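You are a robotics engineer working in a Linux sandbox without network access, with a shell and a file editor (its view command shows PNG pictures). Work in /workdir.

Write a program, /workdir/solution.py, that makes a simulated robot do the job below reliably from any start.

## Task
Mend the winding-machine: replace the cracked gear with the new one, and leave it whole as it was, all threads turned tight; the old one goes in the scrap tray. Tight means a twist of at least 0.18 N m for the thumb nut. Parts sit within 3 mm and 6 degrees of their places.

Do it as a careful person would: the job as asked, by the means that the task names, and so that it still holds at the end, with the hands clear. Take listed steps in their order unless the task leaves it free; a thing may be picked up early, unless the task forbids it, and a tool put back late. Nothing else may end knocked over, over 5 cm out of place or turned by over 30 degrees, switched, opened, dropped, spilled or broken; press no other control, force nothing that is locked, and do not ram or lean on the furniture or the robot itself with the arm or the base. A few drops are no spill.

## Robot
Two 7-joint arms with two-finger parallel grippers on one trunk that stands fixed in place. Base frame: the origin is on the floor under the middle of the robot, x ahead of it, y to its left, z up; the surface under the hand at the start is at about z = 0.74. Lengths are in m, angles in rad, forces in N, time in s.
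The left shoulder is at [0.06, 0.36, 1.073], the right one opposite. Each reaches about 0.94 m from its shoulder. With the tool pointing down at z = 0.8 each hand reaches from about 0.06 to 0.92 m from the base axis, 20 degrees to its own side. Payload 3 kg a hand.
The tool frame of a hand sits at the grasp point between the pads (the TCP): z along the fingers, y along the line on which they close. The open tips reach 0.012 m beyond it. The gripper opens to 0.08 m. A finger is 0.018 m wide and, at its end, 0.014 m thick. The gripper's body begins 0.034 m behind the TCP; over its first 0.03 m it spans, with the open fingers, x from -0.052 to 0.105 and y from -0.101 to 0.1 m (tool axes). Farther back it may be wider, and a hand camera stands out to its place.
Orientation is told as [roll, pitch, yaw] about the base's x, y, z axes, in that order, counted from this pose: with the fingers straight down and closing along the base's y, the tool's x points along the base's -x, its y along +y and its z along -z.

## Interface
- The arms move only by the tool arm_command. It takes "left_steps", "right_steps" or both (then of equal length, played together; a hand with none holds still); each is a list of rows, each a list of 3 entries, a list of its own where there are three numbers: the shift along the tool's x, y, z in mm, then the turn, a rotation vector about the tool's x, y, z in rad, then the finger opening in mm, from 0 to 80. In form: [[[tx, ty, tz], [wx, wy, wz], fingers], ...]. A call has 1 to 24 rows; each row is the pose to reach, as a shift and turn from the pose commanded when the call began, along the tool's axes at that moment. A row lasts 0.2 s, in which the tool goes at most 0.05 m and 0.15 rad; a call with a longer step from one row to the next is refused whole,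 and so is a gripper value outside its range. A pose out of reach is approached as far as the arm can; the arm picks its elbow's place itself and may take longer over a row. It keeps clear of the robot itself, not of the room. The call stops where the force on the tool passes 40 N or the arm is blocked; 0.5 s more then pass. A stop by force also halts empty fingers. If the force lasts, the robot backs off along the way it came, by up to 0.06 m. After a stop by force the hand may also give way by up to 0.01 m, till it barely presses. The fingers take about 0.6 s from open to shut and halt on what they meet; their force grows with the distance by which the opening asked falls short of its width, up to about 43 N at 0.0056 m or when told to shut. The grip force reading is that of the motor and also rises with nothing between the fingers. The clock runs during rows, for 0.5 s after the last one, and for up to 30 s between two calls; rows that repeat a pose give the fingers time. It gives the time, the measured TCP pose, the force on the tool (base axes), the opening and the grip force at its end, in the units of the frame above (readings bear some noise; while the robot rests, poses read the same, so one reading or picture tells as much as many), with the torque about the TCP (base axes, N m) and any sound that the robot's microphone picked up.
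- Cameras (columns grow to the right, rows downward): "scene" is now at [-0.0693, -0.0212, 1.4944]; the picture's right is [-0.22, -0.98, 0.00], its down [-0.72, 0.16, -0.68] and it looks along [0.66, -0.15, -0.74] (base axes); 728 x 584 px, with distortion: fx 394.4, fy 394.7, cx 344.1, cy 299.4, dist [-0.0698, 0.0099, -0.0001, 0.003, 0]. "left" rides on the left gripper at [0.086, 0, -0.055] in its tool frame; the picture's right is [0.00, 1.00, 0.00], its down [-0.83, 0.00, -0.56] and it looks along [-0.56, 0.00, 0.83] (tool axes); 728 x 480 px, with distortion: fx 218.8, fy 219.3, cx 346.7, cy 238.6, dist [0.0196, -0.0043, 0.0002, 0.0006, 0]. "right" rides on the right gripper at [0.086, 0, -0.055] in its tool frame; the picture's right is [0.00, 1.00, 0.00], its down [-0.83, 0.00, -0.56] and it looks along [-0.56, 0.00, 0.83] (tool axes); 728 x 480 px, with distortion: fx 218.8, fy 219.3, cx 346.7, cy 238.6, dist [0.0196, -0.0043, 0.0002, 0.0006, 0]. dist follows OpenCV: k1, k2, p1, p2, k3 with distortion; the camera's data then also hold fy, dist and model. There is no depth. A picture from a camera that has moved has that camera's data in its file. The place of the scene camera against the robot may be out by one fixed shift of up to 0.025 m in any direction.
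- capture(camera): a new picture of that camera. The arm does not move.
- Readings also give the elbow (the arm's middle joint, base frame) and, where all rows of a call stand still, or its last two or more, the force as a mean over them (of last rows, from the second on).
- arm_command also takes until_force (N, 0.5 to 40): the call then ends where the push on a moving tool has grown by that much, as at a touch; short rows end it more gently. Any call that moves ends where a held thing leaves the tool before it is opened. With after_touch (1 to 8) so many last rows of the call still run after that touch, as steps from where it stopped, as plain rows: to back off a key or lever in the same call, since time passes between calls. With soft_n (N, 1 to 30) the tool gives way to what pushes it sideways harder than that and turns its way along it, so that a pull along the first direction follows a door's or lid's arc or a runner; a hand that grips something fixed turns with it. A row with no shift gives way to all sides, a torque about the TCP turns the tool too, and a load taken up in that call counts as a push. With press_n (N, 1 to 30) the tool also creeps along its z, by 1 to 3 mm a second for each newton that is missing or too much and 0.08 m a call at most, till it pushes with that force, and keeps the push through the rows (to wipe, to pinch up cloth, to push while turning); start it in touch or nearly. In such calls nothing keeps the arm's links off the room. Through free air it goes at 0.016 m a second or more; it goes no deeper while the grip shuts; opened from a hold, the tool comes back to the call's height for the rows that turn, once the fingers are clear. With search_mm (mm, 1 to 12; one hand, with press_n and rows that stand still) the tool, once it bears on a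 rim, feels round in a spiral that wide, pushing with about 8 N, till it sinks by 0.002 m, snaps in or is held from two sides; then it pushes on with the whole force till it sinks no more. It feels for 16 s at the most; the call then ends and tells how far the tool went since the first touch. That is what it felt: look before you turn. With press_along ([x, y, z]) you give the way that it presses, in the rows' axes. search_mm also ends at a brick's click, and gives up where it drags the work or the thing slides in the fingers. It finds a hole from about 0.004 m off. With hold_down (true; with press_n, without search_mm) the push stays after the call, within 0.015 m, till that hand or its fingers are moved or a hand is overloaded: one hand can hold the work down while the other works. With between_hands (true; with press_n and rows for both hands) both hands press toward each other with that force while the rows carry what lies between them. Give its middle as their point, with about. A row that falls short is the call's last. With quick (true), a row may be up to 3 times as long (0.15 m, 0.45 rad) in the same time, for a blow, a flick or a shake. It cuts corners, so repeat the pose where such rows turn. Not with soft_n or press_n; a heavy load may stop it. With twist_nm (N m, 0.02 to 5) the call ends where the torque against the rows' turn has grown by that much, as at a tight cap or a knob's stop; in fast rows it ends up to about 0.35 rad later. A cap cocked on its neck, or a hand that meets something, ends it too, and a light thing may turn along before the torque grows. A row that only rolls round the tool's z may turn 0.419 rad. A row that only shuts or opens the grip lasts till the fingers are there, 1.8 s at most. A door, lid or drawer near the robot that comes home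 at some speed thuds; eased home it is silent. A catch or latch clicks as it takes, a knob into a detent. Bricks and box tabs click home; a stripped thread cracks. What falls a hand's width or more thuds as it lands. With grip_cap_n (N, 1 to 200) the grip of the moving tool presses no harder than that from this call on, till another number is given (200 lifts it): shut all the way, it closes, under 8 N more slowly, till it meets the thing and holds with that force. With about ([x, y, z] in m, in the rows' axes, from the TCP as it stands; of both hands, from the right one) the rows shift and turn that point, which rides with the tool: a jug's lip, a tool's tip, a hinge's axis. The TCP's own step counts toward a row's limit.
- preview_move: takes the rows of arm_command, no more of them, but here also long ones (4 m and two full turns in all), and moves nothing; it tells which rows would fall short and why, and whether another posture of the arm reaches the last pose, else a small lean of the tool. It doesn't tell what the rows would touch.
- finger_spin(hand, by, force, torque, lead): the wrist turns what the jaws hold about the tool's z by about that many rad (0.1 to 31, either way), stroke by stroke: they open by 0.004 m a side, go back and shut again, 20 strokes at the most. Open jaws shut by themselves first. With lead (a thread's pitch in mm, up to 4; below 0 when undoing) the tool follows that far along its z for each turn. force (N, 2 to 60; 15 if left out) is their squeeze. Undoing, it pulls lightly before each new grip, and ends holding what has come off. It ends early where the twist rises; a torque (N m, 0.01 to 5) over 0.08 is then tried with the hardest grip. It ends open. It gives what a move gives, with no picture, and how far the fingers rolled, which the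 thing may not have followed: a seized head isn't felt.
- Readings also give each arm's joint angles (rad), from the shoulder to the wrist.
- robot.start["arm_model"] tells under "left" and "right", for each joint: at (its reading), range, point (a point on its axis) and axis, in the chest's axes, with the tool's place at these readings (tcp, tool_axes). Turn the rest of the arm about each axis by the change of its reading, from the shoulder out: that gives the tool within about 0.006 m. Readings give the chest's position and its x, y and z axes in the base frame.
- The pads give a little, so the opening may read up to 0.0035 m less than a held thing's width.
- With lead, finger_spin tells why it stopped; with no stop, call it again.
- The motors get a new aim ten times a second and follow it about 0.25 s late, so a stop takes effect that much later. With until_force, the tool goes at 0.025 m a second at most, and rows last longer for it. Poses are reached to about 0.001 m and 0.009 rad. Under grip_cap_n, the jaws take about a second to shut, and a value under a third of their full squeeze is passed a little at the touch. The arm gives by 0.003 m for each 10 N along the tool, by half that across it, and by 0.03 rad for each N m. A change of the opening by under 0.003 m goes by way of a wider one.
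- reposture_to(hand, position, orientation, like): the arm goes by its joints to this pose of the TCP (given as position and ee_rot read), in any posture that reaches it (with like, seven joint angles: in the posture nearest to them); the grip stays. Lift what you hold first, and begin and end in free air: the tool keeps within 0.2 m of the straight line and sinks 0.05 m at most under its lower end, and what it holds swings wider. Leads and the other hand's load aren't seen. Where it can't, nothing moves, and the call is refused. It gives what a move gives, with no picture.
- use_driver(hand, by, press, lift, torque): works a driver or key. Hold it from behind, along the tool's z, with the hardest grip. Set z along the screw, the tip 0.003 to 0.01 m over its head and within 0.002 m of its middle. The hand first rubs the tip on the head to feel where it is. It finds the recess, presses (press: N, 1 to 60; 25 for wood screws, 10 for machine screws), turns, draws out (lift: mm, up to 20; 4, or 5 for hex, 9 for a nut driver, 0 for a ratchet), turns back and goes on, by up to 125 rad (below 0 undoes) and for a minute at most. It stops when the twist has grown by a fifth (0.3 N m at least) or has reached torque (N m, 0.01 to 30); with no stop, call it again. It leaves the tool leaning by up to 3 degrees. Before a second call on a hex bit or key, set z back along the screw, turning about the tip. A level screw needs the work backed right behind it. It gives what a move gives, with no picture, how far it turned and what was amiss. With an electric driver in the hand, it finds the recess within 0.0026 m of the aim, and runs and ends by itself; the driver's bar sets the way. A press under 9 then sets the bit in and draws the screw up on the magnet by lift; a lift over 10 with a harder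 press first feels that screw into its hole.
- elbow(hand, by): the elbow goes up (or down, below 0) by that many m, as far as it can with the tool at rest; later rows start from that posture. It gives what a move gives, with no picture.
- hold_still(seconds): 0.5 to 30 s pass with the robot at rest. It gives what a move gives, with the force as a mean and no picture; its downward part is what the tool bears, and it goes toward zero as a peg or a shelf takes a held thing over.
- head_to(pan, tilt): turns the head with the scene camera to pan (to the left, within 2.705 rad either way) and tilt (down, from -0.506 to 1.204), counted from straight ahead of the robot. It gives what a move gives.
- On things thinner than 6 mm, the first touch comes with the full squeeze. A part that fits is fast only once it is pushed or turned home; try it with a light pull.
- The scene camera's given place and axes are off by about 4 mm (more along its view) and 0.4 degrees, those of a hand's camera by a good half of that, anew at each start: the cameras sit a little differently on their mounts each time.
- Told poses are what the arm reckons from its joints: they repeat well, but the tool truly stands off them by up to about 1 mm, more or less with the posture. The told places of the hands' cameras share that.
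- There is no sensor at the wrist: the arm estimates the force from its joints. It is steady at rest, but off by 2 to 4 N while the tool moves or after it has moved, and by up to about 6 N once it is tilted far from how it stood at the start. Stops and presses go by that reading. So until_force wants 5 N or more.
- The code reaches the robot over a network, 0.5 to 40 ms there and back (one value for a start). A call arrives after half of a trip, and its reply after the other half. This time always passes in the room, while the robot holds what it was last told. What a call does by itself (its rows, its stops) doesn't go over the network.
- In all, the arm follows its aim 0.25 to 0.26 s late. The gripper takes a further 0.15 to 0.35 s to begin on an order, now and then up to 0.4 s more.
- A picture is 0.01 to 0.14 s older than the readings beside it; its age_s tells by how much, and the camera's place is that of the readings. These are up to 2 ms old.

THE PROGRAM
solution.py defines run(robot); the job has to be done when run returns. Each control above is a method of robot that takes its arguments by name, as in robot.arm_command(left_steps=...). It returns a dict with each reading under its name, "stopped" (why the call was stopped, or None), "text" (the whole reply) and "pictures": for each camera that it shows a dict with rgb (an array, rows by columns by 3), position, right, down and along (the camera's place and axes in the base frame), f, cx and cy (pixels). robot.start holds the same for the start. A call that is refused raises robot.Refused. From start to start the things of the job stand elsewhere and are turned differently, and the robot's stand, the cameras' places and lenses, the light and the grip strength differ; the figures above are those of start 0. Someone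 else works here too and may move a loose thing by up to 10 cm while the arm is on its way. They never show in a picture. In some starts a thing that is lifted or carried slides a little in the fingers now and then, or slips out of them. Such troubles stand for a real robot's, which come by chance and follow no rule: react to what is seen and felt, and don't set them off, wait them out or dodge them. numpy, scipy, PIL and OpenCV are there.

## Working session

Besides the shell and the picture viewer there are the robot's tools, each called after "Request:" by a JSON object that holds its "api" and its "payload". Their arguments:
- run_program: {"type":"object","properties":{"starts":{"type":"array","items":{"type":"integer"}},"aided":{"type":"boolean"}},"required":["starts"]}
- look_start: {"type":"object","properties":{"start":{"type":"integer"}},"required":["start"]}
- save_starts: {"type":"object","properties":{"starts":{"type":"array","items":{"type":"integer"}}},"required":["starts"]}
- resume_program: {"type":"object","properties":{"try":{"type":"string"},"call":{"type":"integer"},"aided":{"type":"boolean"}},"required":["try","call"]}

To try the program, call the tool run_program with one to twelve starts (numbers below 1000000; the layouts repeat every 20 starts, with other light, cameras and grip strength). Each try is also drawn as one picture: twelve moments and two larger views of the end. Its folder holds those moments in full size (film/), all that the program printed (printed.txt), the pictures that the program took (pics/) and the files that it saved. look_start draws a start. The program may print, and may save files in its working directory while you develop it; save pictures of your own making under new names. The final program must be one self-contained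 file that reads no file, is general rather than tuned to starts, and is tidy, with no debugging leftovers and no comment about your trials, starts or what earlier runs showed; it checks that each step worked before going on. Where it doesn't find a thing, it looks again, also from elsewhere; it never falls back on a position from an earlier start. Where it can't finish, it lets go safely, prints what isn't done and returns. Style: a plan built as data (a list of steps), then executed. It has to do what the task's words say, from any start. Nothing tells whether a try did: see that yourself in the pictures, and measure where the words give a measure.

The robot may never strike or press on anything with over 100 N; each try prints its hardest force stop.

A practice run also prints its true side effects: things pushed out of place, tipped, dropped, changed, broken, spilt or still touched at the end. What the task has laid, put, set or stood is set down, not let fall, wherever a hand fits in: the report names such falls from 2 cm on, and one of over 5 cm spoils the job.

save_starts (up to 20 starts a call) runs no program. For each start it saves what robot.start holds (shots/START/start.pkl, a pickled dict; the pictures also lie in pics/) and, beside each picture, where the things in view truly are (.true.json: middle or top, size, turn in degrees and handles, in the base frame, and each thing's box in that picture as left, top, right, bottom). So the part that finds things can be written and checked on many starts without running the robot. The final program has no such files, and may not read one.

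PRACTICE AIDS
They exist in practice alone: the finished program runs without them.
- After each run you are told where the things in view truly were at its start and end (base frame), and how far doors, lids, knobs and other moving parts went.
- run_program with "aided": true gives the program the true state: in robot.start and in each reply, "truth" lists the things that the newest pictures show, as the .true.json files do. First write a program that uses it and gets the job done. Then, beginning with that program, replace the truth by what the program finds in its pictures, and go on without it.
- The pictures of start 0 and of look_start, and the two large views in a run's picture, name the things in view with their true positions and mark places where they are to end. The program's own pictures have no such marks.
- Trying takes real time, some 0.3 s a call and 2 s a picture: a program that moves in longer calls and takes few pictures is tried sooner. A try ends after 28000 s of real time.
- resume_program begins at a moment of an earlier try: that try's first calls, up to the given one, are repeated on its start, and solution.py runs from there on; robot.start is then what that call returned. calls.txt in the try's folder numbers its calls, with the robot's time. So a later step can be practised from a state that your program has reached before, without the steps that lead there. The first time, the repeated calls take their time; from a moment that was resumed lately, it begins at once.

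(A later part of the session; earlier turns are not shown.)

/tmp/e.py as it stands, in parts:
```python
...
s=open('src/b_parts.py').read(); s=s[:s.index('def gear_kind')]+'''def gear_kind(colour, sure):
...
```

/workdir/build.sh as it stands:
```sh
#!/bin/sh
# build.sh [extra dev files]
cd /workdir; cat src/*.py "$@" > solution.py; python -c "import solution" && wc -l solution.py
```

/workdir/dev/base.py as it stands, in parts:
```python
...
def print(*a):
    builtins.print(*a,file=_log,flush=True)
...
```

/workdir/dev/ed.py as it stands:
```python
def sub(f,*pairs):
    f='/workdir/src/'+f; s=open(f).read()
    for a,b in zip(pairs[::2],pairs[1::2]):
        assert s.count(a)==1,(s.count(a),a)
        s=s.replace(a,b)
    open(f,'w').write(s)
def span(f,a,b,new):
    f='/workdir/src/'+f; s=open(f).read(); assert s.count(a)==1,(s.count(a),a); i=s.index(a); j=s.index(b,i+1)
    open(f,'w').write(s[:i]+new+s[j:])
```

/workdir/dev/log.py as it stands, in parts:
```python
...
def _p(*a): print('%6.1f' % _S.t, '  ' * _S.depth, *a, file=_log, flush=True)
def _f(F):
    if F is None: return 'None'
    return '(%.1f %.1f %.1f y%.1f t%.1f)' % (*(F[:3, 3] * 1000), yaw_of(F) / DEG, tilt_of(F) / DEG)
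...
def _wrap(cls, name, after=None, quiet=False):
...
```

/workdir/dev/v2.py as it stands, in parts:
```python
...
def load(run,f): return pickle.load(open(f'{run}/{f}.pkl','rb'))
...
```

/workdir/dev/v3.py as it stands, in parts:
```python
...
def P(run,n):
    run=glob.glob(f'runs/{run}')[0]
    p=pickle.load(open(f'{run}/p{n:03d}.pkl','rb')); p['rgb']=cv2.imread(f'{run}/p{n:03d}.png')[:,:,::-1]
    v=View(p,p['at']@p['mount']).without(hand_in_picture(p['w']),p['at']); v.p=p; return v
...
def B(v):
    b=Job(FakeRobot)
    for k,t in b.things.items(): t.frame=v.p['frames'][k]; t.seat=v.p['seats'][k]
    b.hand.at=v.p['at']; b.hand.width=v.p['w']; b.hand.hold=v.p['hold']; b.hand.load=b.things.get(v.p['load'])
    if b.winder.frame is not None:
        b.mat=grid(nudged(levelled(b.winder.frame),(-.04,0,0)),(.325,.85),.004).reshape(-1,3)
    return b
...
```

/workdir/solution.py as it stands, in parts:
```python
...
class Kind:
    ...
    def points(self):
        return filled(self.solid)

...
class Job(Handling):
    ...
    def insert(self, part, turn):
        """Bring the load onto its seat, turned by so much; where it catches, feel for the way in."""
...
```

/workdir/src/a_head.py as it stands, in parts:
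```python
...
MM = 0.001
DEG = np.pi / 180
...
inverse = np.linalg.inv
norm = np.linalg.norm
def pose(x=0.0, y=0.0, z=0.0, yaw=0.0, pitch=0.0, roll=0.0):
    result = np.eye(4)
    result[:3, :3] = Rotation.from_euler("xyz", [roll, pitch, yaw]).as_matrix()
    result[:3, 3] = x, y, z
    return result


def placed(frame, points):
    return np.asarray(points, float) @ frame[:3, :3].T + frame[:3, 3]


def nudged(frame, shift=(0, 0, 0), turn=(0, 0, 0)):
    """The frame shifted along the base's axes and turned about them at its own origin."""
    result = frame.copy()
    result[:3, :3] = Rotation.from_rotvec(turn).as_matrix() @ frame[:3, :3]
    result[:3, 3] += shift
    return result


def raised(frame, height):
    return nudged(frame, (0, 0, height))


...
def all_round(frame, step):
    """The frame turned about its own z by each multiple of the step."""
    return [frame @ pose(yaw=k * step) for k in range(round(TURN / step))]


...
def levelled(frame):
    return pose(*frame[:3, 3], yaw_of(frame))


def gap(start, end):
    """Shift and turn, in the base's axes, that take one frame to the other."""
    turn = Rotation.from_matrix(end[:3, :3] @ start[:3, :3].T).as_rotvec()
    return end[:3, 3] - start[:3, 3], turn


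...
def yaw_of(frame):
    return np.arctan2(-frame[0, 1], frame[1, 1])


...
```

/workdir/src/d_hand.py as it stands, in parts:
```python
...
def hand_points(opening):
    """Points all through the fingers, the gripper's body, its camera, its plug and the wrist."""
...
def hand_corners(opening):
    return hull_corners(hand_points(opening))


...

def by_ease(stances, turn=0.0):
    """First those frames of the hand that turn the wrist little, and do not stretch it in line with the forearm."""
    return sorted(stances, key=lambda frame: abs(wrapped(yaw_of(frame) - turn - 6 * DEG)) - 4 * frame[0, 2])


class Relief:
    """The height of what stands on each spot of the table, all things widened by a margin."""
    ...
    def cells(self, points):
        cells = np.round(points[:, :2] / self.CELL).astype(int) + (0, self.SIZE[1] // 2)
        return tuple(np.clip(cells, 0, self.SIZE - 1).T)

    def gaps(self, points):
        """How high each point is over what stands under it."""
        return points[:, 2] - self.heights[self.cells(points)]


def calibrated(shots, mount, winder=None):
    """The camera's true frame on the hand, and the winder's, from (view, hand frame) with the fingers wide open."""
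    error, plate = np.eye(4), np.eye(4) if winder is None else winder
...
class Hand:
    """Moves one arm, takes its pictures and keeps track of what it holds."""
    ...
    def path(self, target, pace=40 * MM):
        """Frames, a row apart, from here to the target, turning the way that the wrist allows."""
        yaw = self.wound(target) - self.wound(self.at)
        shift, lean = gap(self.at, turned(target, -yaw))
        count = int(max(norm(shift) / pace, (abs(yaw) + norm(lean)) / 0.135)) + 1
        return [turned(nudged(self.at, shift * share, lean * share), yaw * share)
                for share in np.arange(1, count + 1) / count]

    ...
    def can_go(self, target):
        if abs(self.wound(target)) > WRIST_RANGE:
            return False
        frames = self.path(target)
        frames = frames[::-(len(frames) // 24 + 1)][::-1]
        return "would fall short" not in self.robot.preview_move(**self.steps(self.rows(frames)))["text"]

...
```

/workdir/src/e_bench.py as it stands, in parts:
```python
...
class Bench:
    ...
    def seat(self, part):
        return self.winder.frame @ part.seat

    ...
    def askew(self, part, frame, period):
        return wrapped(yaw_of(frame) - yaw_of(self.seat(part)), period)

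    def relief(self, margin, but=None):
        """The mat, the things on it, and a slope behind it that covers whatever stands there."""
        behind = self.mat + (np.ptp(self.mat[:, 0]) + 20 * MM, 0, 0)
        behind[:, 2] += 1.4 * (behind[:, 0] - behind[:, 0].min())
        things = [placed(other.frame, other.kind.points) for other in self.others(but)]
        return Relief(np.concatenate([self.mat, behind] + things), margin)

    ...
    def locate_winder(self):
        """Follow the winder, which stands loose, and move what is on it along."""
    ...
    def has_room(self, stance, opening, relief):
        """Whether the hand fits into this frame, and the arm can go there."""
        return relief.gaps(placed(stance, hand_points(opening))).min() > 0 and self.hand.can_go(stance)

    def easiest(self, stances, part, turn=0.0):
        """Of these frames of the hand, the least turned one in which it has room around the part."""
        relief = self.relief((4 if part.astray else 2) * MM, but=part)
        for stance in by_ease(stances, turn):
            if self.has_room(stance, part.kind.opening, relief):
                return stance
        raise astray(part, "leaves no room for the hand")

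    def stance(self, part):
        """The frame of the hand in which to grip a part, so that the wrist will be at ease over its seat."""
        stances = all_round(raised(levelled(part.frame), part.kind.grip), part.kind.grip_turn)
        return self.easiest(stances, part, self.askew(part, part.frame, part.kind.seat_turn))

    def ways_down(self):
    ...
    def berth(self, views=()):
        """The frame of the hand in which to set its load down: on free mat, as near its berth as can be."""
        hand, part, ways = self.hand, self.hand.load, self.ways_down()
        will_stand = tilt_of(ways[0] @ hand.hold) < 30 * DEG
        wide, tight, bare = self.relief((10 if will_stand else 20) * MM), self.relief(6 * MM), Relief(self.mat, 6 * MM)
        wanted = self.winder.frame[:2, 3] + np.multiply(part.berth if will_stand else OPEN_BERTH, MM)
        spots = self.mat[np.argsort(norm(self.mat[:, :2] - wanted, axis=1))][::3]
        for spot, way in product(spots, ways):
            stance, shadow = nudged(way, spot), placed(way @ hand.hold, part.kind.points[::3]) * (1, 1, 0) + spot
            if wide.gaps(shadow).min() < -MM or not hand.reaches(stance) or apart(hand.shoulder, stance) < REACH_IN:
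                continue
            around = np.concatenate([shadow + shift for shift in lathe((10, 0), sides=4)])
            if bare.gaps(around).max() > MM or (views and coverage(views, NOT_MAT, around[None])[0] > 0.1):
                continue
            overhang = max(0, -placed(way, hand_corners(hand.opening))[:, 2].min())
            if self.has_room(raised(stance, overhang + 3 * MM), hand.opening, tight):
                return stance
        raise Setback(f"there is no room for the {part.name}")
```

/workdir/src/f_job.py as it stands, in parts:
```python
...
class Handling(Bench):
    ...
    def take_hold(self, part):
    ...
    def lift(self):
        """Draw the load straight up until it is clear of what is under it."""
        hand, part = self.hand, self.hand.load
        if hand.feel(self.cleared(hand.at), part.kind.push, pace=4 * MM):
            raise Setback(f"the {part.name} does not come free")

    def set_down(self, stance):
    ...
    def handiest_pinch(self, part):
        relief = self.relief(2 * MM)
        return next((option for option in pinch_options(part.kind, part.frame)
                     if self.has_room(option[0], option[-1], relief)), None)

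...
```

```bash
cd /workdir && cat dev/v4.py; cat dev/t20.py; cat dev/x5.py; ls runs | tr '\n' ' ' | tail -c 1500; sed -n '245,272p' runs/027_start230/calls.txt | awk '{printf "%s:%s:%s  ", $1,$2,substr($4,1,3)}'; python - <<'E'
import json
for n in (295,307): print(json.load(open(f'/workdir/runs/027_start230/pics/{n}_right.json')))
E
```

```text
exec(open('dev/v3.py').read())
NAMES = {'winder': 'winder base', 'new gear': 'gear', 'bridge': 'gear bridge', 'first nut': 'thumb nut', 'second nut': 'thumb nut', 'cap': 'axle cap', 'cone': 'winding cone'}
def crop(v,c,r=.03,n=180,lines=()):
    im=cv2.imread(v.file) if hasattr(v,'file') else v.p['rgb'][:,:,::-1].copy()
    u=v.pixels(np.array(c)); h=r*219/max(placed(inverse(v.camera),c)[2],.03); k=n/(2*h)
    M=np.array([[-k,0,n/2+k*u[0]],[0,-k,n/2+k*u[1]]]); im=cv2.warpAffine(im,M,(n,n),flags=cv2.INTER_CUBIC)
    for pts in lines:
        for q in v.pixels(pts)@M[:,:2].T+M[:,2]: cv2.circle(im,(int(round(q[0])),int(round(q[1]))),0,(0,255,255),-1)
    return im
exec(open('dev/v4.py').read())
import time
Hand.can_go=lambda s,t: not -135<yaw_of(t)/DEG<-70
for r in ('017_start135','017_start130'):
    v=P(r,8); b=B(v); h=b.hand
    for n in ('cone','cap','crank','first nut','second nut','bridge'): b.things[n].frame=b.seat(b.things[n])@pose(pitch=b.things[n].kind.lean)
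    for n in ('cone','cap','crank','first nut','second nut','bridge'):
        p=b.things[n]; st=b.stance(p); h.load,h.hold,h.opening,h.grasp=p,inverse(st)@p.frame,p.kind.opening,p.kind.width
        t=time.time(); e=b.berth(); p.frame=e@h.hold; h.load=None
        print(n,np.round(gap(b.winder.frame,p.frame)[0]*1000),'yaw %.0f -> %.0f, again %.0f'%(yaw_of(st)/DEG,yaw_of(e)/DEG,yaw_of(b.stance(p))/DEG),'%.1fs'%(time.time()-t))


def _tr(): return {t['name'][:6]: t['yaw'] for t in _S.truth if t['name'] in ('pinion', 'winding cone', 'cracked gear', 'crank') and 'yaw' in t}
def upset(self, cone):
    a = _A.pop(0); self.take_hold(cone); self.hand.twist(a * DEG, pace=0.1); self.hand.let_go(); self.clear_off(cone); self.look(); _p('X upset', a, _tr())
_wrap(Job, 'train_yaw', lambda s, r, v, g: _p('X off %.1f' % (wrapped(r - yaw_of(g.seat)) / DEG), _tr()), True)
_A = [0, 5, -8, 13, -20, 40, 90]
PLAN = PLAN[:1] + [(upset, 'cone'), (Job.wind_back, 'cone', 'cracked gear')] * 7
_start51 013_start52 014_start0 014_start1 014_start14 014_start19 014_start2 014_start3 014_start4 014_start5 014_start6 014_start7 014_start8 014_start9 015_start100 015_start101 015_start102 015_start103 015_start104 015_start105 015_start106 015_start107 015_start109 015_start113 015_start115 015_start116 016_start120 016_start121 016_start122 016_start123 016_start125 016_start19 016_start26 016_start32 016_start34 016_start37 016_start51 016_start52 017_start126 017_start128 017_start130 017_start131 017_start132 017_start133 017_start134 017_start135 017_start136 017_start137 017_start138 017_start139 018_start140 018_start141 018_start142 018_start143 018_start144 018_start145 018_start147 018_start149 018_start150 018_start153 018_start155 018_start158 019_start147 020_start160 020_start161 020_start163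 020_start164 020_start165 020_start166 020_start167 020_start169 020_start170 020_start173 020_start175 020_start176 021_start200 021_start201 021_start202 021_start203 021_start204 021_start205 021_start206 021_start207 021_start208 021_start209 022_start210 022_start211 022_start212 022_start213 022_start214 022_start215 022_start216 022_start217 022_start218 022_start219 022_start220 022_start221 023_start177 023_start184 024_start177 024_start184 025_start180 025_start186 026_start186 026_start187 026_start190 027_start222 027_start223 027_start224 027_start225 027_start226 027_start227 027_start228 027_start229 027_start230 027_start231 027_start232 027_start233 245:355.1:cap  246:357.9:arm  247:357.9:cap  248:361.5:arm  249:361.5:cap  250:368.6:pre  251:374.0:arm  252:376.1:arm  253:376.1:cap  254:376.2:pre  255:379.9:arm  256:380.8:arm  257:380.8:cap  258:380.9:pre  259:381.7:arm  260:382.5:arm  261:384.1:arm  262:384.8:arm  263:385.5:arm  264:387.2:arm  265:389.3:arm  266:389.4:pre  267:390.4:arm  268:391.1:arm  269:391.1:cap  270:391.2:pre  271:392.0:arm  272:392.7:arm  {'position': [0.365, -0.194, 0.8429], 'right': [-1.0, -0.0028, -0.0025], 'down': [-0.0036, 0.8248, 0.5653], 'along': [0.0005, 0.5653, -0.8248], 'f': 218.8, 'cx': 346.7, 'cy': 238.6, 'fy': 219.3, 'dist': [0.0196, -0.0043, 0.0002, 0.0006, 0], 'model': 'radial', 'age_s': 0.045}
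{'position': [0.3693, -0.1775, 0.837], 'right': [-1.0, 0.0005, 0.0054], 'down': [0.0035, 0.8258, 0.5641], 'along': [-0.0042, 0.5641, -0.8257], 'f': 218.8, 'cx': 346.7, 'cy': 238.6, 'fy': 219.3, 'dist': [0.0196, -0.0043, 0.0002, 0.0006, 0], 'model': 'radial', 'age_s': 0.027}
```

```bash
cd /workdir && cat dev/v3.py | head -40; cat > dev/t24.py <<'E'
exec(open('dev/v4.py').read())
import time
Hand.can_go=lambda s,t: not -135<yaw_of(t)/DEG<-70
def room(b,p):
    out=[]
    for m in (2,4,6,8,10):
        rel=b.relief(m*MM,but=p)
        out.append(max(rel.gaps(placed(s,hand_points(p.kind.opening))).min() for s in all_round(raised(levelled(p.frame),p.kind.grip),p.kind.grip_turn) if b.hand.can_go(s))*1000)
    return np.round(out,1)
for r in ('017_start135','017_start130','015_start104','015_start101','015_start105','015_start113'):
    v=P(r,8); b=B(v); h=b.hand; print(r,np.round(b.winder.frame[:3,3],4), np.round(b.mat.min(0),3))
    for n in ('cone','cap','crank','first nut','second nut','bridge'): b.things[n].frame=b.seat(b.things[n])@pose(pitch=b.things[n].kind.lean)
    for n in ('cone','cap','crank','first nut','second nut','bridge'):
        p=b.things[n]; st=b.stance(p); h.load,h.hold,h.opening,h.grasp=p,inverse(st)@p.frame,p.kind.opening,p.kind.width
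        t=time.time(); e=b.berth(); p.frame=e@h.hold; h.load=None
        print('  ',n,np.round(gap(b.winder.frame,p.frame)[0]*1000),'yaw %.0f -> %.0f'%(yaw_of(st)/DEG,yaw_of(e)/DEG),'%.1fs'%(time.time()-t),room(b,p))
    print('  at the end',{n:room(b,b.things[n]).tolist() for n in ('cone','cap','crank','first nut','second nut')})
E
python dev/t24.py
```

```text
exec(open('dev/v2.py').read())
def P(run,n):
    run=glob.glob(f'runs/{run}')[0]
    p=pickle.load(open(f'{run}/p{n:03d}.pkl','rb')); p['rgb']=cv2.imread(f'{run}/p{n:03d}.png')[:,:,::-1]
    v=View(p,p['at']@p['mount']).without(hand_in_picture(p['w']),p['at']); v.p=p; return v
class FakeRobot:
    start=pickle.load(open('shots/3/start.pkl','rb'))
def B(v):
    b=Job(FakeRobot)
    for k,t in b.things.items(): t.frame=v.p['frames'][k]; t.seat=v.p['seats'][k]
    b.hand.at=v.p['at']; b.hand.width=v.p['w']; b.hand.hold=v.p['hold']; b.hand.load=b.things.get(v.p['load'])
    if b.winder.frame is not None:
        b.mat=grid(nudged(levelled(b.winder.frame),(-.04,0,0)),(.325,.85),.004).reshape(-1,3)
    return b
PAL=np.array([(128,128,0),(128,0,128),(0,200,0),(0,0,255),(0,140,255),(255,255,255),(30,30,30)],np.uint8)
def lab(v): return np.hstack([v.rgb[:,:,::-1].astype(np.uint8),(PAL[v.labels]*(0.4+0.6*v.visible[...,None])).astype(np.uint8)])[::-1,::-1].copy()
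def pics(run,pat):
    import re
    n=0;out=[]
    for l in open(glob.glob(f'runs/{run}')[0]+'/log.txt'):
        m=re.search(r'PIC (\d+)',l)
        if m: n=int(m.group(1))
        if re.search(pat,l) and n not in out: out.append(n)
    return out
017_start135 [ 0.64 -0.25  0.75] [ 0.43 -0.67  0.75]
   cone [-135. -149.    0.] yaw -0 -> -0 0.1s [45. 45. 45. 45. 45.]
   cap [-170.   31.    0.] yaw -0 -> -0 0.0s [2.5 2.5 2.5 2.5 2.5]
   crank [-146.  151.    1.] yaw -30 -> -30 0.0s [2.5 2.5 2.5 2.5 2.5]
   first nut [-171.  -37.    0.] yaw -0 -> -30 0.0s [3. 3. 3. 3. 3.]
   second nut [-90. 147.   0.] yaw -0 -> -0 0.0s [3. 3. 3. 3. 3.]
   bridge [-126.    3.    0.] yaw 90 -> 90 0.0s [ 1.5  1.5  1.5  1.5 -0.5]
  at the end {'cone': [45.0, 45.0, 45.0, 45.0, 45.0], 'cap': [2.5, 2.5, 2.5, 2.5, 2.5], 'crank': [2.5, 2.5, 2.5, 2.5, -5.5], 'first nut': [3.0, 3.0, 3.0, -5.0, -5.0], 'second nut': [3.0, 3.0, 3.0, 3.0, -5.0]}
017_start130 [ 0.48 -0.1   0.75] [ 0.28 -0.53  0.75]
   cone [-119. -169.    0.] yaw -0 -> -0 0.0s [45. 45. 45. 45. 45.]
   cap [-170.   31.    0.] yaw -0 -> -0 0.0s [2.5 2.5 2.5 2.5 2.5]
   crank [-146.  151.    1.] yaw -30 -> -30 0.0s [2.5 2.5 2.5 2.5 2.5]
   first nut [-171.  -37.    0.] yaw -0 -> -0 0.0s [3. 3. 3. 3. 3.]
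   second nut [-90. 147.   0.] yaw -0 -> -0 0.0s [3. 3. 3. 3. 3.]
   bridge [-123.   -1.    0.] yaw 90 -> 90 0.0s [1.5 1.5 1.5 1.5 1.5]
  at the end {'cone': [45.0, 45.0, 45.0, 45.0, 45.0], 'cap': [2.5, 2.5, 2.5, 2.5, 2.5], 'crank': [2.5, 2.5, 2.5, 2.5, 2.5], 'first nut': [3.0, 3.0, 3.0, 3.0, 3.0], 'second nut': [3.0, 3.0, 3.0, 3.0, -0.5]}
015_start104 [ 0.48 -0.15  0.75] [ 0.28 -0.57  0.75]
   cone [-118. -169.    0.] yaw 0 -> 0 0.0s [45. 45. 45. 45. 45.]
   cap [-171.   31.    0.] yaw 0 -> 0 0.0s [2.5 2.5 2.5 2.5 2.5]
   crank [-147.  151.    1.] yaw -30 -> -30 0.0s [2.5 2.5 2.5 2.5 2.5]
   first nut [-170.  -37.    0.] yaw 0 -> 0 0.0s [3. 3. 3. 3. 3.]
   second nut [-91. 147.   0.] yaw 0 -> 0 0.0s [3. 3. 3. 3. 3.]
   bridge [-122.   -1.    0.] yaw 90 -> 90 0.0s [1.5 1.5 1.5 1.5 1.5]
  at the end {'cone': [45.0, 45.0, 45.0, 45.0, 45.0], 'cap': [2.5, 2.5, 2.5, 2.5, 2.5], 'crank': [2.5, 2.5, 2.5, 2.5, 2.5], 'first nut': [3.0, 3.0, 3.0, 3.0, 3.0], 'second nut': [3.0, 3.0, 3.0, 3.0, -4.1]}
015_start101 [ 0.53 -0.1   0.75] [ 0.33 -0.53  0.75]
   cone [-119. -169.    0.] yaw -0 -> -0 0.1s [45. 45. 45. 45. 45.]
   cap [-170.   32.    0.] yaw -0 -> -0 0.0s [2.5 2.5 2.5 2.5 2.5]
   crank [-146.  152.    1.] yaw -30 -> -30 0.0s [2.5 2.5 2.5 2.5 2.5]
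   first nut [-171.  -36.    0.] yaw -0 -> -0 0.0s [3. 3. 3. 3. 3.]
   second nut [-90. 147.   0.] yaw -0 -> -0 0.0s [3. 3. 3. 3. 3.]
   bridge [-123.   -1.    0.] yaw 90 -> 90 0.0s [1.5 1.5 1.5 1.5 1.5]
  at the end {'cone': [45.0, 45.0, 45.0, 45.0, 45.0], 'cap': [2.5, 2.5, 2.5, 2.5, 2.5], 'crank': [2.5, 2.5, 2.5, 2.5, 2.5], 'first nut': [3.0, 3.0, 3.0, 3.0, 3.0], 'second nut': [3.0, 3.0, 3.0, 3.0, -5.0]}
015_start105 [ 0.54 -0.2   0.75] [ 0.33 -0.62  0.75]
   cone [-119. -169.    0.] yaw -0 -> -0 0.0s [45. 45. 45. 45. 45.]
   cap [-170.   31.    0.] yaw -0 -> -0 0.0s [2.5 2.5 2.5 2.5 2.5]
   crank [-146.  151.    1.] yaw -30 -> -30 0.0s [2.5 2.5 2.5 2.5 2.5]
   first nut [-171.  -37.    0.] yaw -0 -> -0 0.0s [3. 3. 3. 3. 3.]
   second nut [-90. 147.   0.] yaw -0 -> -0 0.0s [3. 3. 3. 3. 3.]
   bridge [-123.   -1.    0.] yaw 90 -> 90 0.0s [1.5 1.5 1.5 1.5 1.5]
  at the end {'cone': [45.0, 45.0, 45.0, 45.0, 45.0], 'cap': [2.5, 2.5, 2.5, 2.5, 2.5], 'crank': [2.5, 2.5, 2.5, 2.5, 2.5], 'first nut': [3.0, 3.0, 3.0, 3.0, 3.0], 'second nut': [3.0, 3.0, 3.0, 3.0, -5.0]}
015_start113 [ 0.68 -0.05  0.75] [ 0.48 -0.48  0.75]
   cone [-118. -169.    0.] yaw 0 -> 0 0.0s [45. 45. 45. 45. 45.]
   cap [-171.   31.    0.] yaw 0 -> 0 0.0s [2.5 2.5 2.5 2.5 2.5]
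   crank [-147.  151.    1.] yaw -30 -> -30 0.0s [2.5 2.5 2.5 2.5 2.5]
   first nut [-170.  -37.    0.] yaw 0 -> 0 0.0s [3. 3. 3. 3. 3.]
   second nut [-91. 147.   0.] yaw 0 -> 0 0.0s [3. 3. 3. 3. 3.]
   bridge [-122.   -1.    0.] yaw 90 -> 90 0.0s [1.5 1.5 1.5 1.5 1.5]
  at the end {'cone': [45.0, 45.0, 45.0, 45.0, 45.0], 'cap': [2.5, 2.5, 2.5, 2.5, 2.5], 'crank': [2.5, 2.5, 2.5, 2.5, 2.5], 'first nut': [3.0, 3.0, 3.0, 3.0, 3.0], 'second nut': [3.0, 3.0, 3.0, 3.0, -5.0]}
```

```bash
cd /workdir && cat > dev/x7.py <<'E'


_wrap(Job, 'berth', lambda s, r, *a: _p('BERTH2', s.hand.load.name, _f(inverse(s.winder.frame) @ r @ s.hand.hold), 'hand', _f(inverse(s.winder.frame) @ r), 'mat', s.mat.min(0) * 1000, s.mat.max(0) * 1000), True)
PLAN = PLAN[:7]
E
./build.sh dev/log.py dev/x7.py
```

```text
1748 solution.py
```

Request:
{"api": "run_program", "payload": {"starts": [230], "aided": true}}

```text
start 230: the program ran to its end; ended at 351 s after 246 calls; force stops 0; side effects: none; picture: runs/028_start230/film.png
truly, at the start (base frame, m): pinion middle [0.485, -0.143, 0.786], turned -75.0 degrees; gear middle [0.472, -0.368, 0.768], turned -81.0 degrees; gear bridge middle [0.485, -0.1, 0.787], turned -90.0 degrees; crank middle [0.471, -0.062, 0.813], turned 150.0 degrees; winding cone middle [0.485, -0.143, 0.834], turned -75.0 degrees; axle cap middle [0.485, -0.07, 0.811], turned -90.0 degrees; thumb nut middle [0.485, 0.0, 0.799], turned -90.0 degrees; thumb nut middle [0.485, -0.2, 0.799], turned -90.0 degrees; cracked gear middle [0.488, -0.07, 0.786], turned -90.0 degrees; scrap tray top [0.51, 0.235, 0.755], turned -90.0 degrees; winder leaflet middle [0.767, -0.176, 0.873], turned -94.0 degrees; scrap tray middle [0.51, 0.235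, 0.761], turned -90.0 degrees; winder base middle [0.485, -0.1, 0.782], turned -90.0 degrees; project board middle [0.445, -0.1, 0.745], turned -90.0 degrees
truly, at the end (base frame, m): pinion middle [0.484, -0.143, 0.786], turned -75.0 degrees; gear middle [0.472, -0.368, 0.768], turned -81.0 degrees; gear bridge middle [0.361, -0.1, 0.755], turned -91.0 degrees; crank middle [0.325, 0.061, 0.771], turned 150.0 degrees; winding cone middle [0.364, -0.269, 0.792], turned -75.0 degrees; axle cap middle [0.317, -0.068, 0.757], turned -90.0 degrees; thumb nut middle [0.397, 0.047, 0.759], turned -151.0 degrees; thumb nut middle [0.316, -0.138, 0.759], turned -122.0 degrees; cracked gear middle [0.488, -0.07, 0.786], turned -90.0 degrees; scrap tray top [0.51, 0.235, 0.755], turned -90.0 degrees; project board middle [0.445, -0.1, 0.745], turned -90.0 degrees; winder base middle [0.485, -0.1, 0.782], turned -90.0 degrees; scrap tray middle [0.51, 0.235, 0.761], turned -90.0 degrees; winder leaflet middle [0.767, -0.176, 0.873], turned -94.0 degrees
The winder is mended.
```

```bash
cd /workdir && grep -n "BERTH2" runs/028_start230/log.txt | cut -c1-230; awk '/take_off bridge/{f=1} f' runs/028_start230/log.txt | cut -c1-200 | head -60; grep -n "SIGHT" runs/028_start230/log.txt | grep -v winder | cut -c1-190
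```

```text
63:  53.2      BERTH2 cone (-119.7 -168.8 -0.2 y0.0 t0.0) hand (-119.9 -168.8 56.3 y0.1 t0.0) mat [ 285. -525.  751.] [609. 323. 751.]
67:  57.1      BERTH2 cone (-119.7 -168.8 -0.2 y0.0 t0.0) hand (-119.9 -168.8 56.3 y0.1 t0.0) mat [ 285. -525.  751.] [609. 323. 751.]
95:  77.7      BERTH2 cap (-168.3 31.1 -0.3 y-0.0 t0.0) hand (-169.0 31.2 13.5 y-0.1 t0.4) mat [ 285. -525.  751.] [609. 323. 751.]
98:  80.9      BERTH2 cap (-168.3 31.1 -0.3 y-0.0 t0.0) hand (-169.0 31.2 13.5 y-0.1 t0.4) mat [ 285. -525.  751.] [609. 323. 751.]
126: 101.7      BERTH2 crank (-144.7 151.1 0.9 y-30.0 t3.9) hand (-145.2 151.3 14.2 y-29.9 t0.7) mat [ 285. -525.  751.] [609. 323. 751.]
129: 105.1      BERTH2 crank (-144.7 151.1 0.9 y-30.0 t3.9) hand (-145.2 151.3 14.2 y-29.9 t0.7) mat [ 285. -525.  751.] [609. 323. 751.]
194: 200.5      BERTH2 first nut (-168.1 -36.9 -0.2 y-0.0 t0.1) hand (-168.8 -36.9 15.4 y-0.3 t0.1) mat [ 285. -525.  751.] [609. 323. 751.]
198: 207.6      BERTH2 first nut (-168.1 -36.9 -0.2 y-0.0 t0.1) hand (-168.8 -36.9 15.4 y-0.3 t0.1) mat [ 285. -525.  751.] [609. 323. 751.]
264: 306.2      BERTH2 second nut (-88.9 146.6 -0.1 y-0.0 t0.1) hand (-88.8 146.6 14.7 y0.1 t0.2) mat [ 285. -525.  751.] [609. 323. 751.]
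269: 314.8      BERTH2 second nut (-88.9 146.6 -0.1 y-0.0 t0.1) hand (-88.8 146.6 14.7 y0.1 t0.2) mat [ 285. -525.  751.] [609. 323. 751.]
300: 338.6      BERTH2 bridge (-123.9 -1.8 -0.1 y90.0 t0.1) hand (-123.9 -2.2 13.8 y89.6 t0.4) mat [ 285. -525.  751.] [609. 323. 751.]
304: 342.0      BERTH2 bridge (-123.9 -1.8 -0.1 y90.0 t0.1) hand (-123.9 -2.2 13.8 y89.6 t0.4) mat [ 285. -525.  751.] [609. 323. 751.]
 322.8  > take_off bridge
 323.8    . r 2 [ -0.   -0.1 -45.6] -0.00 36.0  -> [397.   46.7 840.6] [ 0.1  0.3 -0.4] w36.3 g0 f [-2.4  0.  -0.7] tz -0.18 q [ 0.7  0.3  0.1  2.3 -0.1  0.5  0.9]  
 325.6    . r 6 [-133.8 -145.7  -61.8] -0.01 36.0  -> [ 529.3 -100.3  902.3] [ 0.2 -0.1 -0.2] w36.3 g0 f [-2.5 -1.1  1.8] tz -0.06 q [ 0.5  0.2  0.   2.3 -0.   0.6  0.5]  
 325.6    PIC 27 right
 325.6    SIGHT winder (484.9 -99.9 751.3 y-0.3 t0.1) moved [-0.1  0.2 -0.1] share 0.93 ERR [-0.1  0.1  0.3] yaw -0.3 tilt 0
 325.6    > take_hold bridge
 328.7      . r 12 [44.5  0.  62. ] -1.57 50.0  -> [ 485.5 -100.2  839.5] [-0.1  0.2 90. ] w50.3 g0 f [-0.9 -1.5  2.6] tz -0.06 q [ 0.3  0.3  0.3  2.4 -0.2  0.5 -0.9]  
 329.4      . r 1 [-0.4  0.6 20.2] 0.01 50.0  -> [484.9 -99.6 819.7] [ 0.   0.2 89.4] w50.3 g0 f [-2.  -1.3  1.4] tz 0.03 q [ 0.3  0.3  0.2  2.4 -0.2  0.4 -0.9]  
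 329.4      PIC 28 right
 329.4      SIGHT bridge (485.0 -100.4 783.2 y89.7 t0.1) moved [ 0.1 -0.5 -0.1] share 0.89 ERR [ 0.  -0.4  0.2] yaw -0.3 tilt 0
 330.3      . r 1 [ 0.8 -0.1  0. ] -0.00 50.0  -> [ 484.5 -100.9  819.6] [-0.1 -0.3 89.4] w50.3 g0 f [-0.9 -0.7  0.6] tz -0.03 q [ 0.3  0.3  0.2  2.4 -0.2  0.4 -0.9]  
 331.0      . r 1 [-0.5 -0.5 -0.1] -0.01 50.0  -> [ 485.7 -100.3  819.7] [ 0.4  0.1 89.9] w50.3 g0 f [-1.7 -0.4  2.8] tz -0.05 q [ 0.3  0.3  0.2  2.4 -0.2  0.4 -0.9]  
 332.5      . r 5 [ 0.   0.5 23. ] 0.00 50.0 {'until_force': 12} -> [484.9 -99.7 796.4] [-0.1 -0.3 89.9] w50.3 g0 f [-1.2 -0.7  3.1] tz 0.02 q [ 0.3  0.4  0.2  2.4 -0.2  0.4 -0.9]  
 333.3      . r 1 [ 0.7 -0.1 -0.3] 0.00 50.0  -> [ 484.8 -100.8  797.1] [ 0.   0.2 89.8] w50.3 g0 f [-0.6 -1.3  0.7] tz 0.01 q [ 0.3  0.4  0.2  2.4 -0.2  0.4 -0.8]  
 334.0      . r 1 [-0.4 -0.2  0.4] 0.00 50.0  -> [ 484.8 -100.8  797.1] [-0.1 -0.3 89.4] w50.3 g0 f [-0.6 -2.4  1.2] tz -0.01 q [ 0.3  0.4  0.2  2.4 -0.2  0.4 -0.8]  
 335.7      . r 1 [-0.  0. -0.] -0.00 28.0 {'grip_cap_n': 200.0} -> [ 484.8 -100.6  797.2] [-0.1 -0.2 89.5] w35.5 g40 f [-1.6 -3.   2.6] tz -0.11 q [ 0.3  0.4  0.2  2.4 -0.2  0.4 -0.8]  
 335.7    HELD bridge w35.5 (0.4 0.0 -13.9 y0.4 t0.3) ERR [-0.2 -0.2  0.3] yaw -0.1 tilt 0
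 335.7    > lift
 338.6      . r 12 [ -0.1  -0.1 -45.1] -0.00 28.0 {'until_force': 7.0} -> [ 485.4 -100.2  841.8] [-0.1 -0.2 89.5] w35.5 g40 f [-1.8 -2.3 -0.5] tz -0.17 q [ 0.3  0.3  0.3  2.4 -0.2  0.5 -0.9]  
 338.6    > put_aside
 338.6      BERTH2 bridge (-123.9 -1.8 -0.1 y90.0 t0.1) hand (-123.9 -2.2 13.8 y89.6 t0.4) mat [ 285. -525.  751.] [609. 323. 751.]
 341.3      . r 10 [  2.4 124.5  45.6] 0.00 28.0  -> [ 360.8 -101.8  796.4] [ 0.3 -0.2 89.5] w35.2 g39 f [-0.5 -0.7  0.3] tz 0.04 q [ 0.4  0.2  0.3  2.7 -0.3  0.2 -0.7]  
 342.0      . r 1 [-0.3 -0.3 13.5] 0.00 28.0  -> [ 360.5 -101.9  782.1] [-0.2 -0.1 89.4] w35.2 g38 f [-1.7 -3.1  2. ] tz 0.0 q [ 0.4  0.3  0.2  2.7 -0.3  0.2 -0.6]  
 342.0      PIC 29 right
 342.0      BERTH2 bridge (-123.9 -1.8 -0.1 y90.0 t0.1) hand (-123.9 -2.2 13.8 y89.6 t0.4) mat [ 285. -525.  751.] [609. 323. 751.]
 342.0      > set_down
 342.9        . r 1 [ -0.   -0.1 -13.8] -0.00 28.0  -> [ 360.9 -101.5  796.1] [-0.2 -0.2 89.4] w35.2 g38 f [ 0.  -1.  -0.3] tz -0.16 q [ 0.4  0.2  0.2  2.7 -0.3  0.2 -0.6]  
 343.6        . r 1 [-0.1 -0.1  0.2] 0.00 28.0  -> [ 360.8 -101.5  795.9] [-0.2 -0.1 89.4] w35.2 g38 f [-0.5 -1.3 -0.5] tz -0.12 q [ 0.4  0.2  0.2  2.7 -0.3  0.2 -0.6]  
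 344.3        . r 1 [-0.1 -0.1 16. ] 0.00 28.0  -> [ 361.3 -101.4  779.6] [ 0.2 -0.4 89.1] w35.2 g39 f [-2.4 -2.1  0.1] tz -0.01 q [ 0.4  0.3  0.2  2.7 -0.3  0.2 -0.6]  
 346.8        . r 17 [ 0.2  0.2 24.7] -0.00 28.0 {'until_force': 6} -> [ 361.6 -101.3  768.6] [ 0.2 -0.3 89.1] w35.2 g39 f [-0.4 -0.5  2.1] tz 0.06 q [ 0.5  0.3  0.2  2.7 -0.4  0.1 -0.6] stopped in ro
 347.9        . r 1 [-0. -0. -0.] 0.00 50.0  -> [ 361.7 -101.2  768.7] [ 0.2 -0.4 89.1] w50.3 g0 f [-0.1  0.5  3.3] tz -0.01 q [ 0.5  0.3  0.2  2.7 -0.4  0.1 -0.6]  
 348.6        . r 1 [ -0.2   0.1 -22.5] -0.00 50.0  -> [ 360.7 -101.5  790.7] [ 0.2 -0.4 89.1] w50.3 g0 f [ 0.1 -1.   0.9] tz -0.18 q [ 0.4  0.3  0.3  2.7 -0.3  0.2 -0.6]  
 349.4    . r 1 [-0.   0.  -3.3] -0.00 50.0  -> [ 360.6 -101.   794.6] [ 0.2 -0.4 89.1] w50.3 g0 f [-2.  -0.3 -0.2] tz -0.18 q [ 0.4  0.2  0.3  2.7 -0.3  0.2 -0.6]  
 350.1    . r 1 [-0.  -0.4  0.6] -0.01 50.0  -> [ 361.3 -100.9  794.4] [-0.1  0.1 90. ] w50.3 g0 f [-1.5 -2.6  2.5] tz -0.11 q [ 0.4  0.2  0.2  2.7 -0.3  0.2 -0.6]  
 350.9    . r 1 [0.1 0.3 7.4] 0.01 50.0  -> [ 361.3 -101.3  786.5] [-0.1  0.  89.8] w50.3 g0 f [-0.9 -1.5  3.4] tz 0.02 q [ 0.4  0.3  0.2  2.7 -0.3  0.2 -0.6]  
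 350.9    PIC 30 right
 350.9    SIGHT bridge (361.8 -100.3 751.0 y89.1 t0.1) moved [0.8 0.7 0.1] share 0.98 ERR [ 0.8 -0.3  0. ] yaw 0.1 tilt 0
 350.9  END cpu 20
13:  21.4    SIGHT crank (486.0 -70.4 793.3 y-30.2 t4.0) moved [0.3 0.  0.3] share 0.80 ERR [ 0.8 -0.2  1.3] yaw -0.2 tilt 3
14:  21.4    SIGHT cracked gear (485.5 -70.3 769.2 y-0.1 t0.0) moved [-0.2  0.2  0.3] share 0.71 ERR [ 0.5 -0.3  0.2] yaw -0.1 tilt 0
15:  21.4    SIGHT new gear (471.9 -367.7 751.2 y-0.6 t0.1) moved [-1.1  5.3  0.2] share 0.85 ERR [-0.1  0.3  0.2] yaw -9.6 tilt 0
16:  21.4    SIGHT new gear (474.0 -363.4 751.0 y-5.5 t0.0) moved [-3.  -6.4  0.1] share 0.36 ERR [2.  4.6 0. ] yaw -14.5 tilt 0
17:  21.4    SIGHT new gear (485.7 -368.9 751.0 y-5.5 t0.0) moved [-3.3  4.1  0. ] share 0.18 ERR [13.7 -0.9 -0. ] yaw -14.5 tilt 0
18:  21.4    SIGHT new gear (462.9 -366.3 751.1 y-0.5 t0.0) moved [ 1.9 -5.3  0.1] share 0.26 ERR [-9.1  1.7  0.1] yaw -9.5 tilt 0
19:  21.4    SIGHT new gear (485.5 -70.3 769.1 y-0.1 t0.0) moved [-0.2  0.2  0.2] share 0.44 ERR [ 13.5 297.7  18.1] yaw -9.1 tilt 0
20:  21.4    SIGHT new gear (471.9 -367.6 751.2 y-0.6 t0.2) moved [-0.   0.1  0.1] share 0.85 ERR [-0.1  0.4  0.2] yaw -9.6 tilt 0
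21:  21.4    SIGHT new gear (471.9 -367.6 751.3 y89.4 t0.1) moved [0.  0.1 0.1] share 0.85 ERR [-0.1  0.4  0.3] yaw 20.4 tilt 0
22:  21.4    SIGHT scrap tray (510.3 229.0 750.8 y0.2 t0.0) moved [ 5.3 -6.  -0.2] share 0.51 ERR [ 0.3 -6.  -0.2] yaw 0.2 tilt 0
23:  21.4    SIGHT scrap tray (515.8 240.4 751.0 y173.2 t0.0) moved [-5.2  1.4  0. ] share 0.35 ERR [ 5.8  5.4 -0. ] yaw -6.8 tilt 0
24:  21.4    SIGHT scrap tray (533.4 250.1 750.9 y45.7 t0.0) moved [ 0.4 -0.9 -0. ] share 0.17 ERR [23.4 15.1 -0.1] yaw -14.3 tilt 0
25:  21.4    SIGHT scrap tray (501.3 220.2 751.0 y103.9 t0.0) moved [4.3 1.2 0. ] share 0.23 ERR [ -8.7 -14.8   0. ] yaw -16.1 tilt 0
26:  21.4    SIGHT scrap tray (487.1 -101.9 750.9 y-0.2 t0.0) moved [ 1.6 -1.4 -0. ] share 0.11 ERR [ -22.9 -336.9   -0.1] yaw -0.2 tilt 0
27:  21.4    SIGHT scrap tray (510.3 229.2 750.7 y0.2 t0.0) moved [-0.   0.1 -0.1] share 0.51 ERR [ 0.3 -5.8 -0.3] yaw 0.2 tilt 0
28:  21.4    SIGHT scrap tray (508.2 234.2 750.7 y90.0 t0.0) moved [-2.2  5.2 -0.1] share 0.39 ERR [-1.8 -0.8 -0.3] yaw -30.0 tilt 0
29:  21.4    SIGHT scrap tray (510.3 229.2 750.7 y0.2 t0.0) moved [-5.   0.1 -0.1] share 0.51 ERR [ 0.3 -5.8 -0.3] yaw 0.2 tilt 0
30:  21.4    SIGHT scrap tray (510.3 229.2 750.7 y0.2 t0.0) moved [-0.  -4.8 -0.1] share 0.51 ERR [ 0.3 -5.8 -0.3] yaw 0.2 tilt 0
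31:  21.4    SIGHT scrap tray (510.3 229.2 750.7 y0.2 t0.0) moved [ 5.   0.1 -0.1] share 0.51 ERR [ 0.3 -5.8 -0.3] yaw 0.2 tilt 0
32:  21.4    SIGHT scrap tray (510.3 229.2 750.7 y0.2 t0.0) moved [-0.   5.1 -0.1] share 0.51 ERR [ 0.3 -5.8 -0.3] yaw 0.2 tilt 0
36:  39.5      SIGHT scrap tray (505.6 229.7 750.8 y89.9 t0.0) moved [ 0.6 -1.3 -0.1] share 0.54 ERR [-4.4 -5.3 -0.2] yaw 29.9 tilt 0
37:  39.5      SIGHT scrap tray (486.3 229.7 750.9 y90.0 t0.0) moved [-2.7 -1.3 -0. ] share 0.34 ERR [-23.7  -5.3  -0.1] yaw 30.0 tilt 0
38:  39.5      SIGHT scrap tray (503.4 219.5 751.2 y90.4 t0.0) moved [2.4 4.5 0.3] share 0.39 ERR [ -6.6 -15.5   0.2] yaw -29.6 tilt 0
39:  39.5      SIGHT scrap tray (523.6 239.5 751.0 y90.0 t0.0) moved [-1.4  4.5 -0. ] share 0.39 ERR [13.6  4.5 -0. ] yaw 30.0 tilt 0
40:  39.5      SIGHT scrap tray (489.7 -105.0 751.0 y-0.2 t0.0) moved [ 4.2 -4.5  0. ] share 0.23 ERR [ -20.3 -340.    -0. ] yaw -0.2 tilt 0
41:  39.5      SIGHT scrap tray (505.6 229.8 750.7 y89.9 t0.0) moved [-0.   0.1 -0.1] share 0.54 ERR [-4.4 -5.2 -0.3] yaw 29.9 tilt 0
42:  39.5      SIGHT scrap tray (510.9 234.6 751.4 y179.9 t0.0) moved [5.3 4.9 0.6] share 0.86 ERR [ 0.9 -0.4  0.4] yaw -0.1 tilt 0
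43:  39.5      SIGHT scrap tray (508.5 229.7 750.8 y89.7 t0.0) moved [-2. -0. -0.] share 0.39 ERR [-1.5 -5.3 -0.2] yaw 29.7 tilt 0
44:  39.5      SIGHT scrap tray (505.6 239.6 750.8 y89.9 t0.0) moved [ 0.   4.8 -0. ] share 0.64 ERR [-4.4  4.6 -0.2] yaw 29.9 tilt 0
45:  39.5      SIGHT scrap tray (505.6 229.8 750.7 y90.0 t0.0) moved [ 5.   0.1 -0.1] share 0.54 ERR [-4.4 -5.2 -0.3] yaw 30.0 tilt 0
46:  39.5      SIGHT scrap tray (505.5 226.9 750.8 y89.9 t0.0) moved [-0.   2.2 -0.1] share 0.40 ERR [-4.5 -8.1 -0.2] yaw 29.9 tilt 0
54:  45.1      SIGHT cone (485.6 -142.8 793.2 y-0.2 t0.0) moved [ 0.5  0.4 -0. ] share 0.94 ERR [0.6 0.2 0.2] yaw -15.2 tilt 0
75:  63.9    SIGHT cone (364.9 -268.9 750.9 y-0.2 t0.0) moved [-0.1  0.1 -0. ] share 0.90 ERR [ 0.9  0.1 -0.1] yaw -15.2 tilt 0
84:  69.2      SIGHT cap (485.1 -70.2 805.3 y-0.1 t0.0) moved [-0.1  0.1  0. ] share 0.96 ERR [ 0.1 -0.2  0.3] yaw -0.1 tilt 0
106:  87.4    SIGHT cap (317.7 -67.8 751.0 y-0.1 t0.0) moved [0.7 1.2 0. ] share 1.00 ERR [ 0.7  0.2 -0. ] yaw -0.1 tilt 0
115:  91.7      SIGHT crank (485.9 -70.6 793.5 y-29.6 t4.0) moved [ 0.1 -0.3 -0. ] share 0.92 ERR [ 0.7 -0.4  1.5] yaw 0.4 tilt 3
137: 112.0    SIGHT crank (340.2 52.3 751.9 y-30.1 t4.0) moved [-0.8  1.3 -0. ] share 0.94 ERR [ 1.  -0.5  1.9] yaw -0.1 tilt 4
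146: 116.5      SIGHT first nut (485.4 -200.2 791.4 y-0.1 t0.1) moved [ 0.5  0.2 -0. ] share 0.95 ERR [ 0.4 -0.2  0.4] yaw -0.1 tilt 0
209: 216.7    SIGHT first nut (317.3 -137.7 751.0 y-0.1 t0.0) moved [ 0.3 -0.7  0. ] share 0.99 ERR [ 1.3  0.3 -0. ] yaw -28.1 tilt 0
219: 221.9      SIGHT second nut (485.8 -0.0 791.2 y-0.3 t0.1) moved [ 0.2  0.  -0. ] share 0.98 ERR [ 0.8 -0.   0.2] yaw -0.3 tilt 0
279: 322.8    SIGHT second nut (397.5 47.0 751.0 y-0.3 t0.0) moved [ 0.5 -0.   0. ] share 1.00 ERR [ 0.5 -0.   0. ] yaw 0.7 tilt 0
289: 329.4      SIGHT bridge (485.0 -100.4 783.2 y89.7 t0.1) moved [ 0.1 -0.5 -0.1] share 0.89 ERR [ 0.  -0.4  0.2] yaw -0.3 tilt 0
316: 350.9    SIGHT bridge (361.8 -100.3 751.0 y89.1 t0.1) moved [0.8 0.7 0.1] share 0.98 ERR [ 0.8 -0.3  0. ] yaw 0.1 tilt 0
```

```bash
cd /workdir && cat > dev/t25.py <<'E'
exec(open('dev/v4.py').read())
import time
Hand.can_go=lambda s,t: not -135<yaw_of(t)/DEG<-70
rng=np.random.default_rng(1); bad={}; N={}; far={}; T=0
for r in ('017_start135','017_start130','015_start104','015_start113'):
  v=P(r,8)
  for k in range(14):
    b=B(v); h=b.hand; b.mat=b.mat+(*rng.uniform(-2*MM,4*MM,2),0)
    names=('cone','cap','crank','first nut','second nut','bridge')
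    for n in names: b.things[n].frame=b.seat(b.things[n])@pose(pitch=b.things[n].kind.lean)
    def park(p,key):
        global T
        t=time.time(); e=b.berth(); T=max(T,time.time()-t); p.frame=nudged(e@h.hold,(*rng.normal(0,1*MM,2),0)); h.load=None
        N[key]=N.get(key,0)+1
        d=gap(b.winder.frame,p.frame)[0][:2]/MM
        if norm(d-p.berth)>30: far.setdefault(key,[]).append((*np.round(d).astype(int).tolist(),round(yaw_of(p.frame)/DEG)))
        was=p.astray
        try: b.stance(p)
        except Setback: bad[key]=bad.get(key,0)+1
        p.astray=was
    for n in names:
        p=b.things[n]; st=b.stance(p); h.load,h.hold,h.opening,h.grasp=p,inverse(st)@p.frame,p.kind.opening,p.kind.width
        park(p,n)
        if n in('cap','first nut'): p.frame=nudged(p.frame,(*rng.uniform(-2*MM,6*MM,2),0))
    p.frame=nudged(pose(*b.winder.frame[:3,3],90*DEG),(-.114,.008,0)); p.astray=True
    o=b.handiest_pinch(p)
    if o: h.load,h.grasp,h.hold,h.opening=p,o[1],o[2],o[3]; park(p,'bridge astray')
print('parked',N); print('no room afterwards',bad); print('elsewhere',far); print('slowest %.1f s'%T)
E
./build.sh >/dev/null; head -3 dev/v2.py; time python dev/t25.py
```

```text
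import pickle,glob,os,time,sys
for f in sorted(glob.glob('src/*.py')): exec(compile(open(f).read(),f,'exec'))
np.set_printoptions(precision=2,suppress=True,linewidth=220)
parked {'cone': 56, 'cap': 56, 'crank': 56, 'first nut': 56, 'second nut': 56, 'bridge': 56, 'bridge astray': 56}
no room afterwards {'bridge astray': 2}
elsewhere {'bridge': [(-73, 207, 0), (-69, 208, 0), (-44, 200, 0)], 'bridge astray': [(-73, 208, 0)]}
slowest 2.6 s
real	1m18.374s
user	1m17.529s
sys	0m0.201s
```

```bash
cd /workdir && python - <<'E'
import sys; sys.path.insert(0,'dev')
from ed import *
sub('e_bench.py',
'''        return relief.gaps(placed(stance, hand_points(opening))).min() > 0 and self.hand.can_go(stance)
''','''        return relief.admits(stance, opening) and self.hand.can_go(stance)
''',
'''        stances = all_round(raised(levelled(part.frame), part.kind.grip), part.kind.grip_turn)
        return self.easiest(stances, part, self.askew(part, part.frame, part.kind.seat_turn))
''','''        return self.easiest(usual_grips(part.kind, part.frame), part, self.askew(part, part.frame, part.kind.seat_turn))
''',
'''        """The frame of the hand in which to set its load down: on free mat, as near its berth as can be."""
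''','''        """The frame of the hand in which to set its load down: on free mat near its berth, with room to grip it."""
''',
'''        wide, tight, bare = self.relief((10 if will_stand else 20) * MM), self.relief(6 * MM), Relief(self.mat, 6 * MM)
''','''        wide, tight = self.relief((10 if will_stand else 20) * MM), self.relief((8 if part.astray else 6) * MM)
        bare = Relief(self.mat, 6 * MM)
''',
'''        spots = self.mat[np.argsort(norm(self.mat[:, :2] - wanted, axis=1))][::3]
        for spot, way in product(spots, ways):
''','''        spots = self.mat[np.argsort(norm(self.mat[:, :2] - wanted, axis=1))]
        for spot, way in product([*spots[:60], *spots[60::3]], ways):
''',
'''            overhang = max(0, -placed(way, hand_corners(hand.opening))[:, 2].min())
''','''            grips = usual_grips(part.kind, stance @ hand.hold)
            if will_stand and not any(tight.admits(grip, part.kind.opening) for grip in grips):
                continue
            overhang = max(0, -placed(way, hand_corners(hand.opening))[:, 2].min())
''')
sub('d_hand.py',
'''        return points[:, 2] - self.heights[self.cells(points)]
''','''        return points[:, 2] - self.heights[self.cells(points)]

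    def admits(self, stance, opening):
        return self.gaps(placed(stance, hand_points(opening))).min() > 0
''',
'''def by_ease(''','''def usual_grips(kind, frame):
    """The frames of the hand in which it holds an upright part."""
    return all_round(raised(levelled(frame), kind.grip), kind.grip_turn)


def by_ease(''')
E
./build.sh; awk 'length>120' solution.py; time python dev/t25.py
```

```text
1667 solution.py
parked {'cone': 56, 'cap': 56, 'crank': 56, 'first nut': 56, 'second nut': 56, 'bridge': 56, 'bridge astray': 56}
no room afterwards {}
elsewhere {'bridge astray': [(-89, 212, -30), (-86, 213, -30), (-83, 210, -30), (-84, 210, -30)]}
slowest 3.1 s
real	1m22.511s
user	1m21.879s
sys	0m0.162s
```

```bash
cd /workdir && cat > dev/x7.py <<'E'


_wrap(Job, 'berth', lambda s, r, *a: _p('BERTH2', s.hand.load.name, _f(inverse(s.winder.frame) @ r @ s.hand.hold), 'hand', _f(inverse(s.winder.frame) @ r)), True)
def narrow(self):
    if self.winder.frame[0, 3] > 0.5:
        self.things['first nut'].berth = (-159, -38); self.things['cap'].berth = (-159, 32)
def mislay(self, part):
    self.locate_winder(); self.take_hold(part); self.lift()
    self.set_down(self.winder.frame @ pose(-.113, .006, 0, 90 * DEG) @ inverse(self.hand.hold)); part.astray = True
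PLAN = PLAN[:1] + [(narrow,)] + PLAN[1:6] + [(mislay, 'bridge')] + PLAN[7:]
E
./build.sh dev/log.py dev/x7.py
```

```text
1765 solution.py
```

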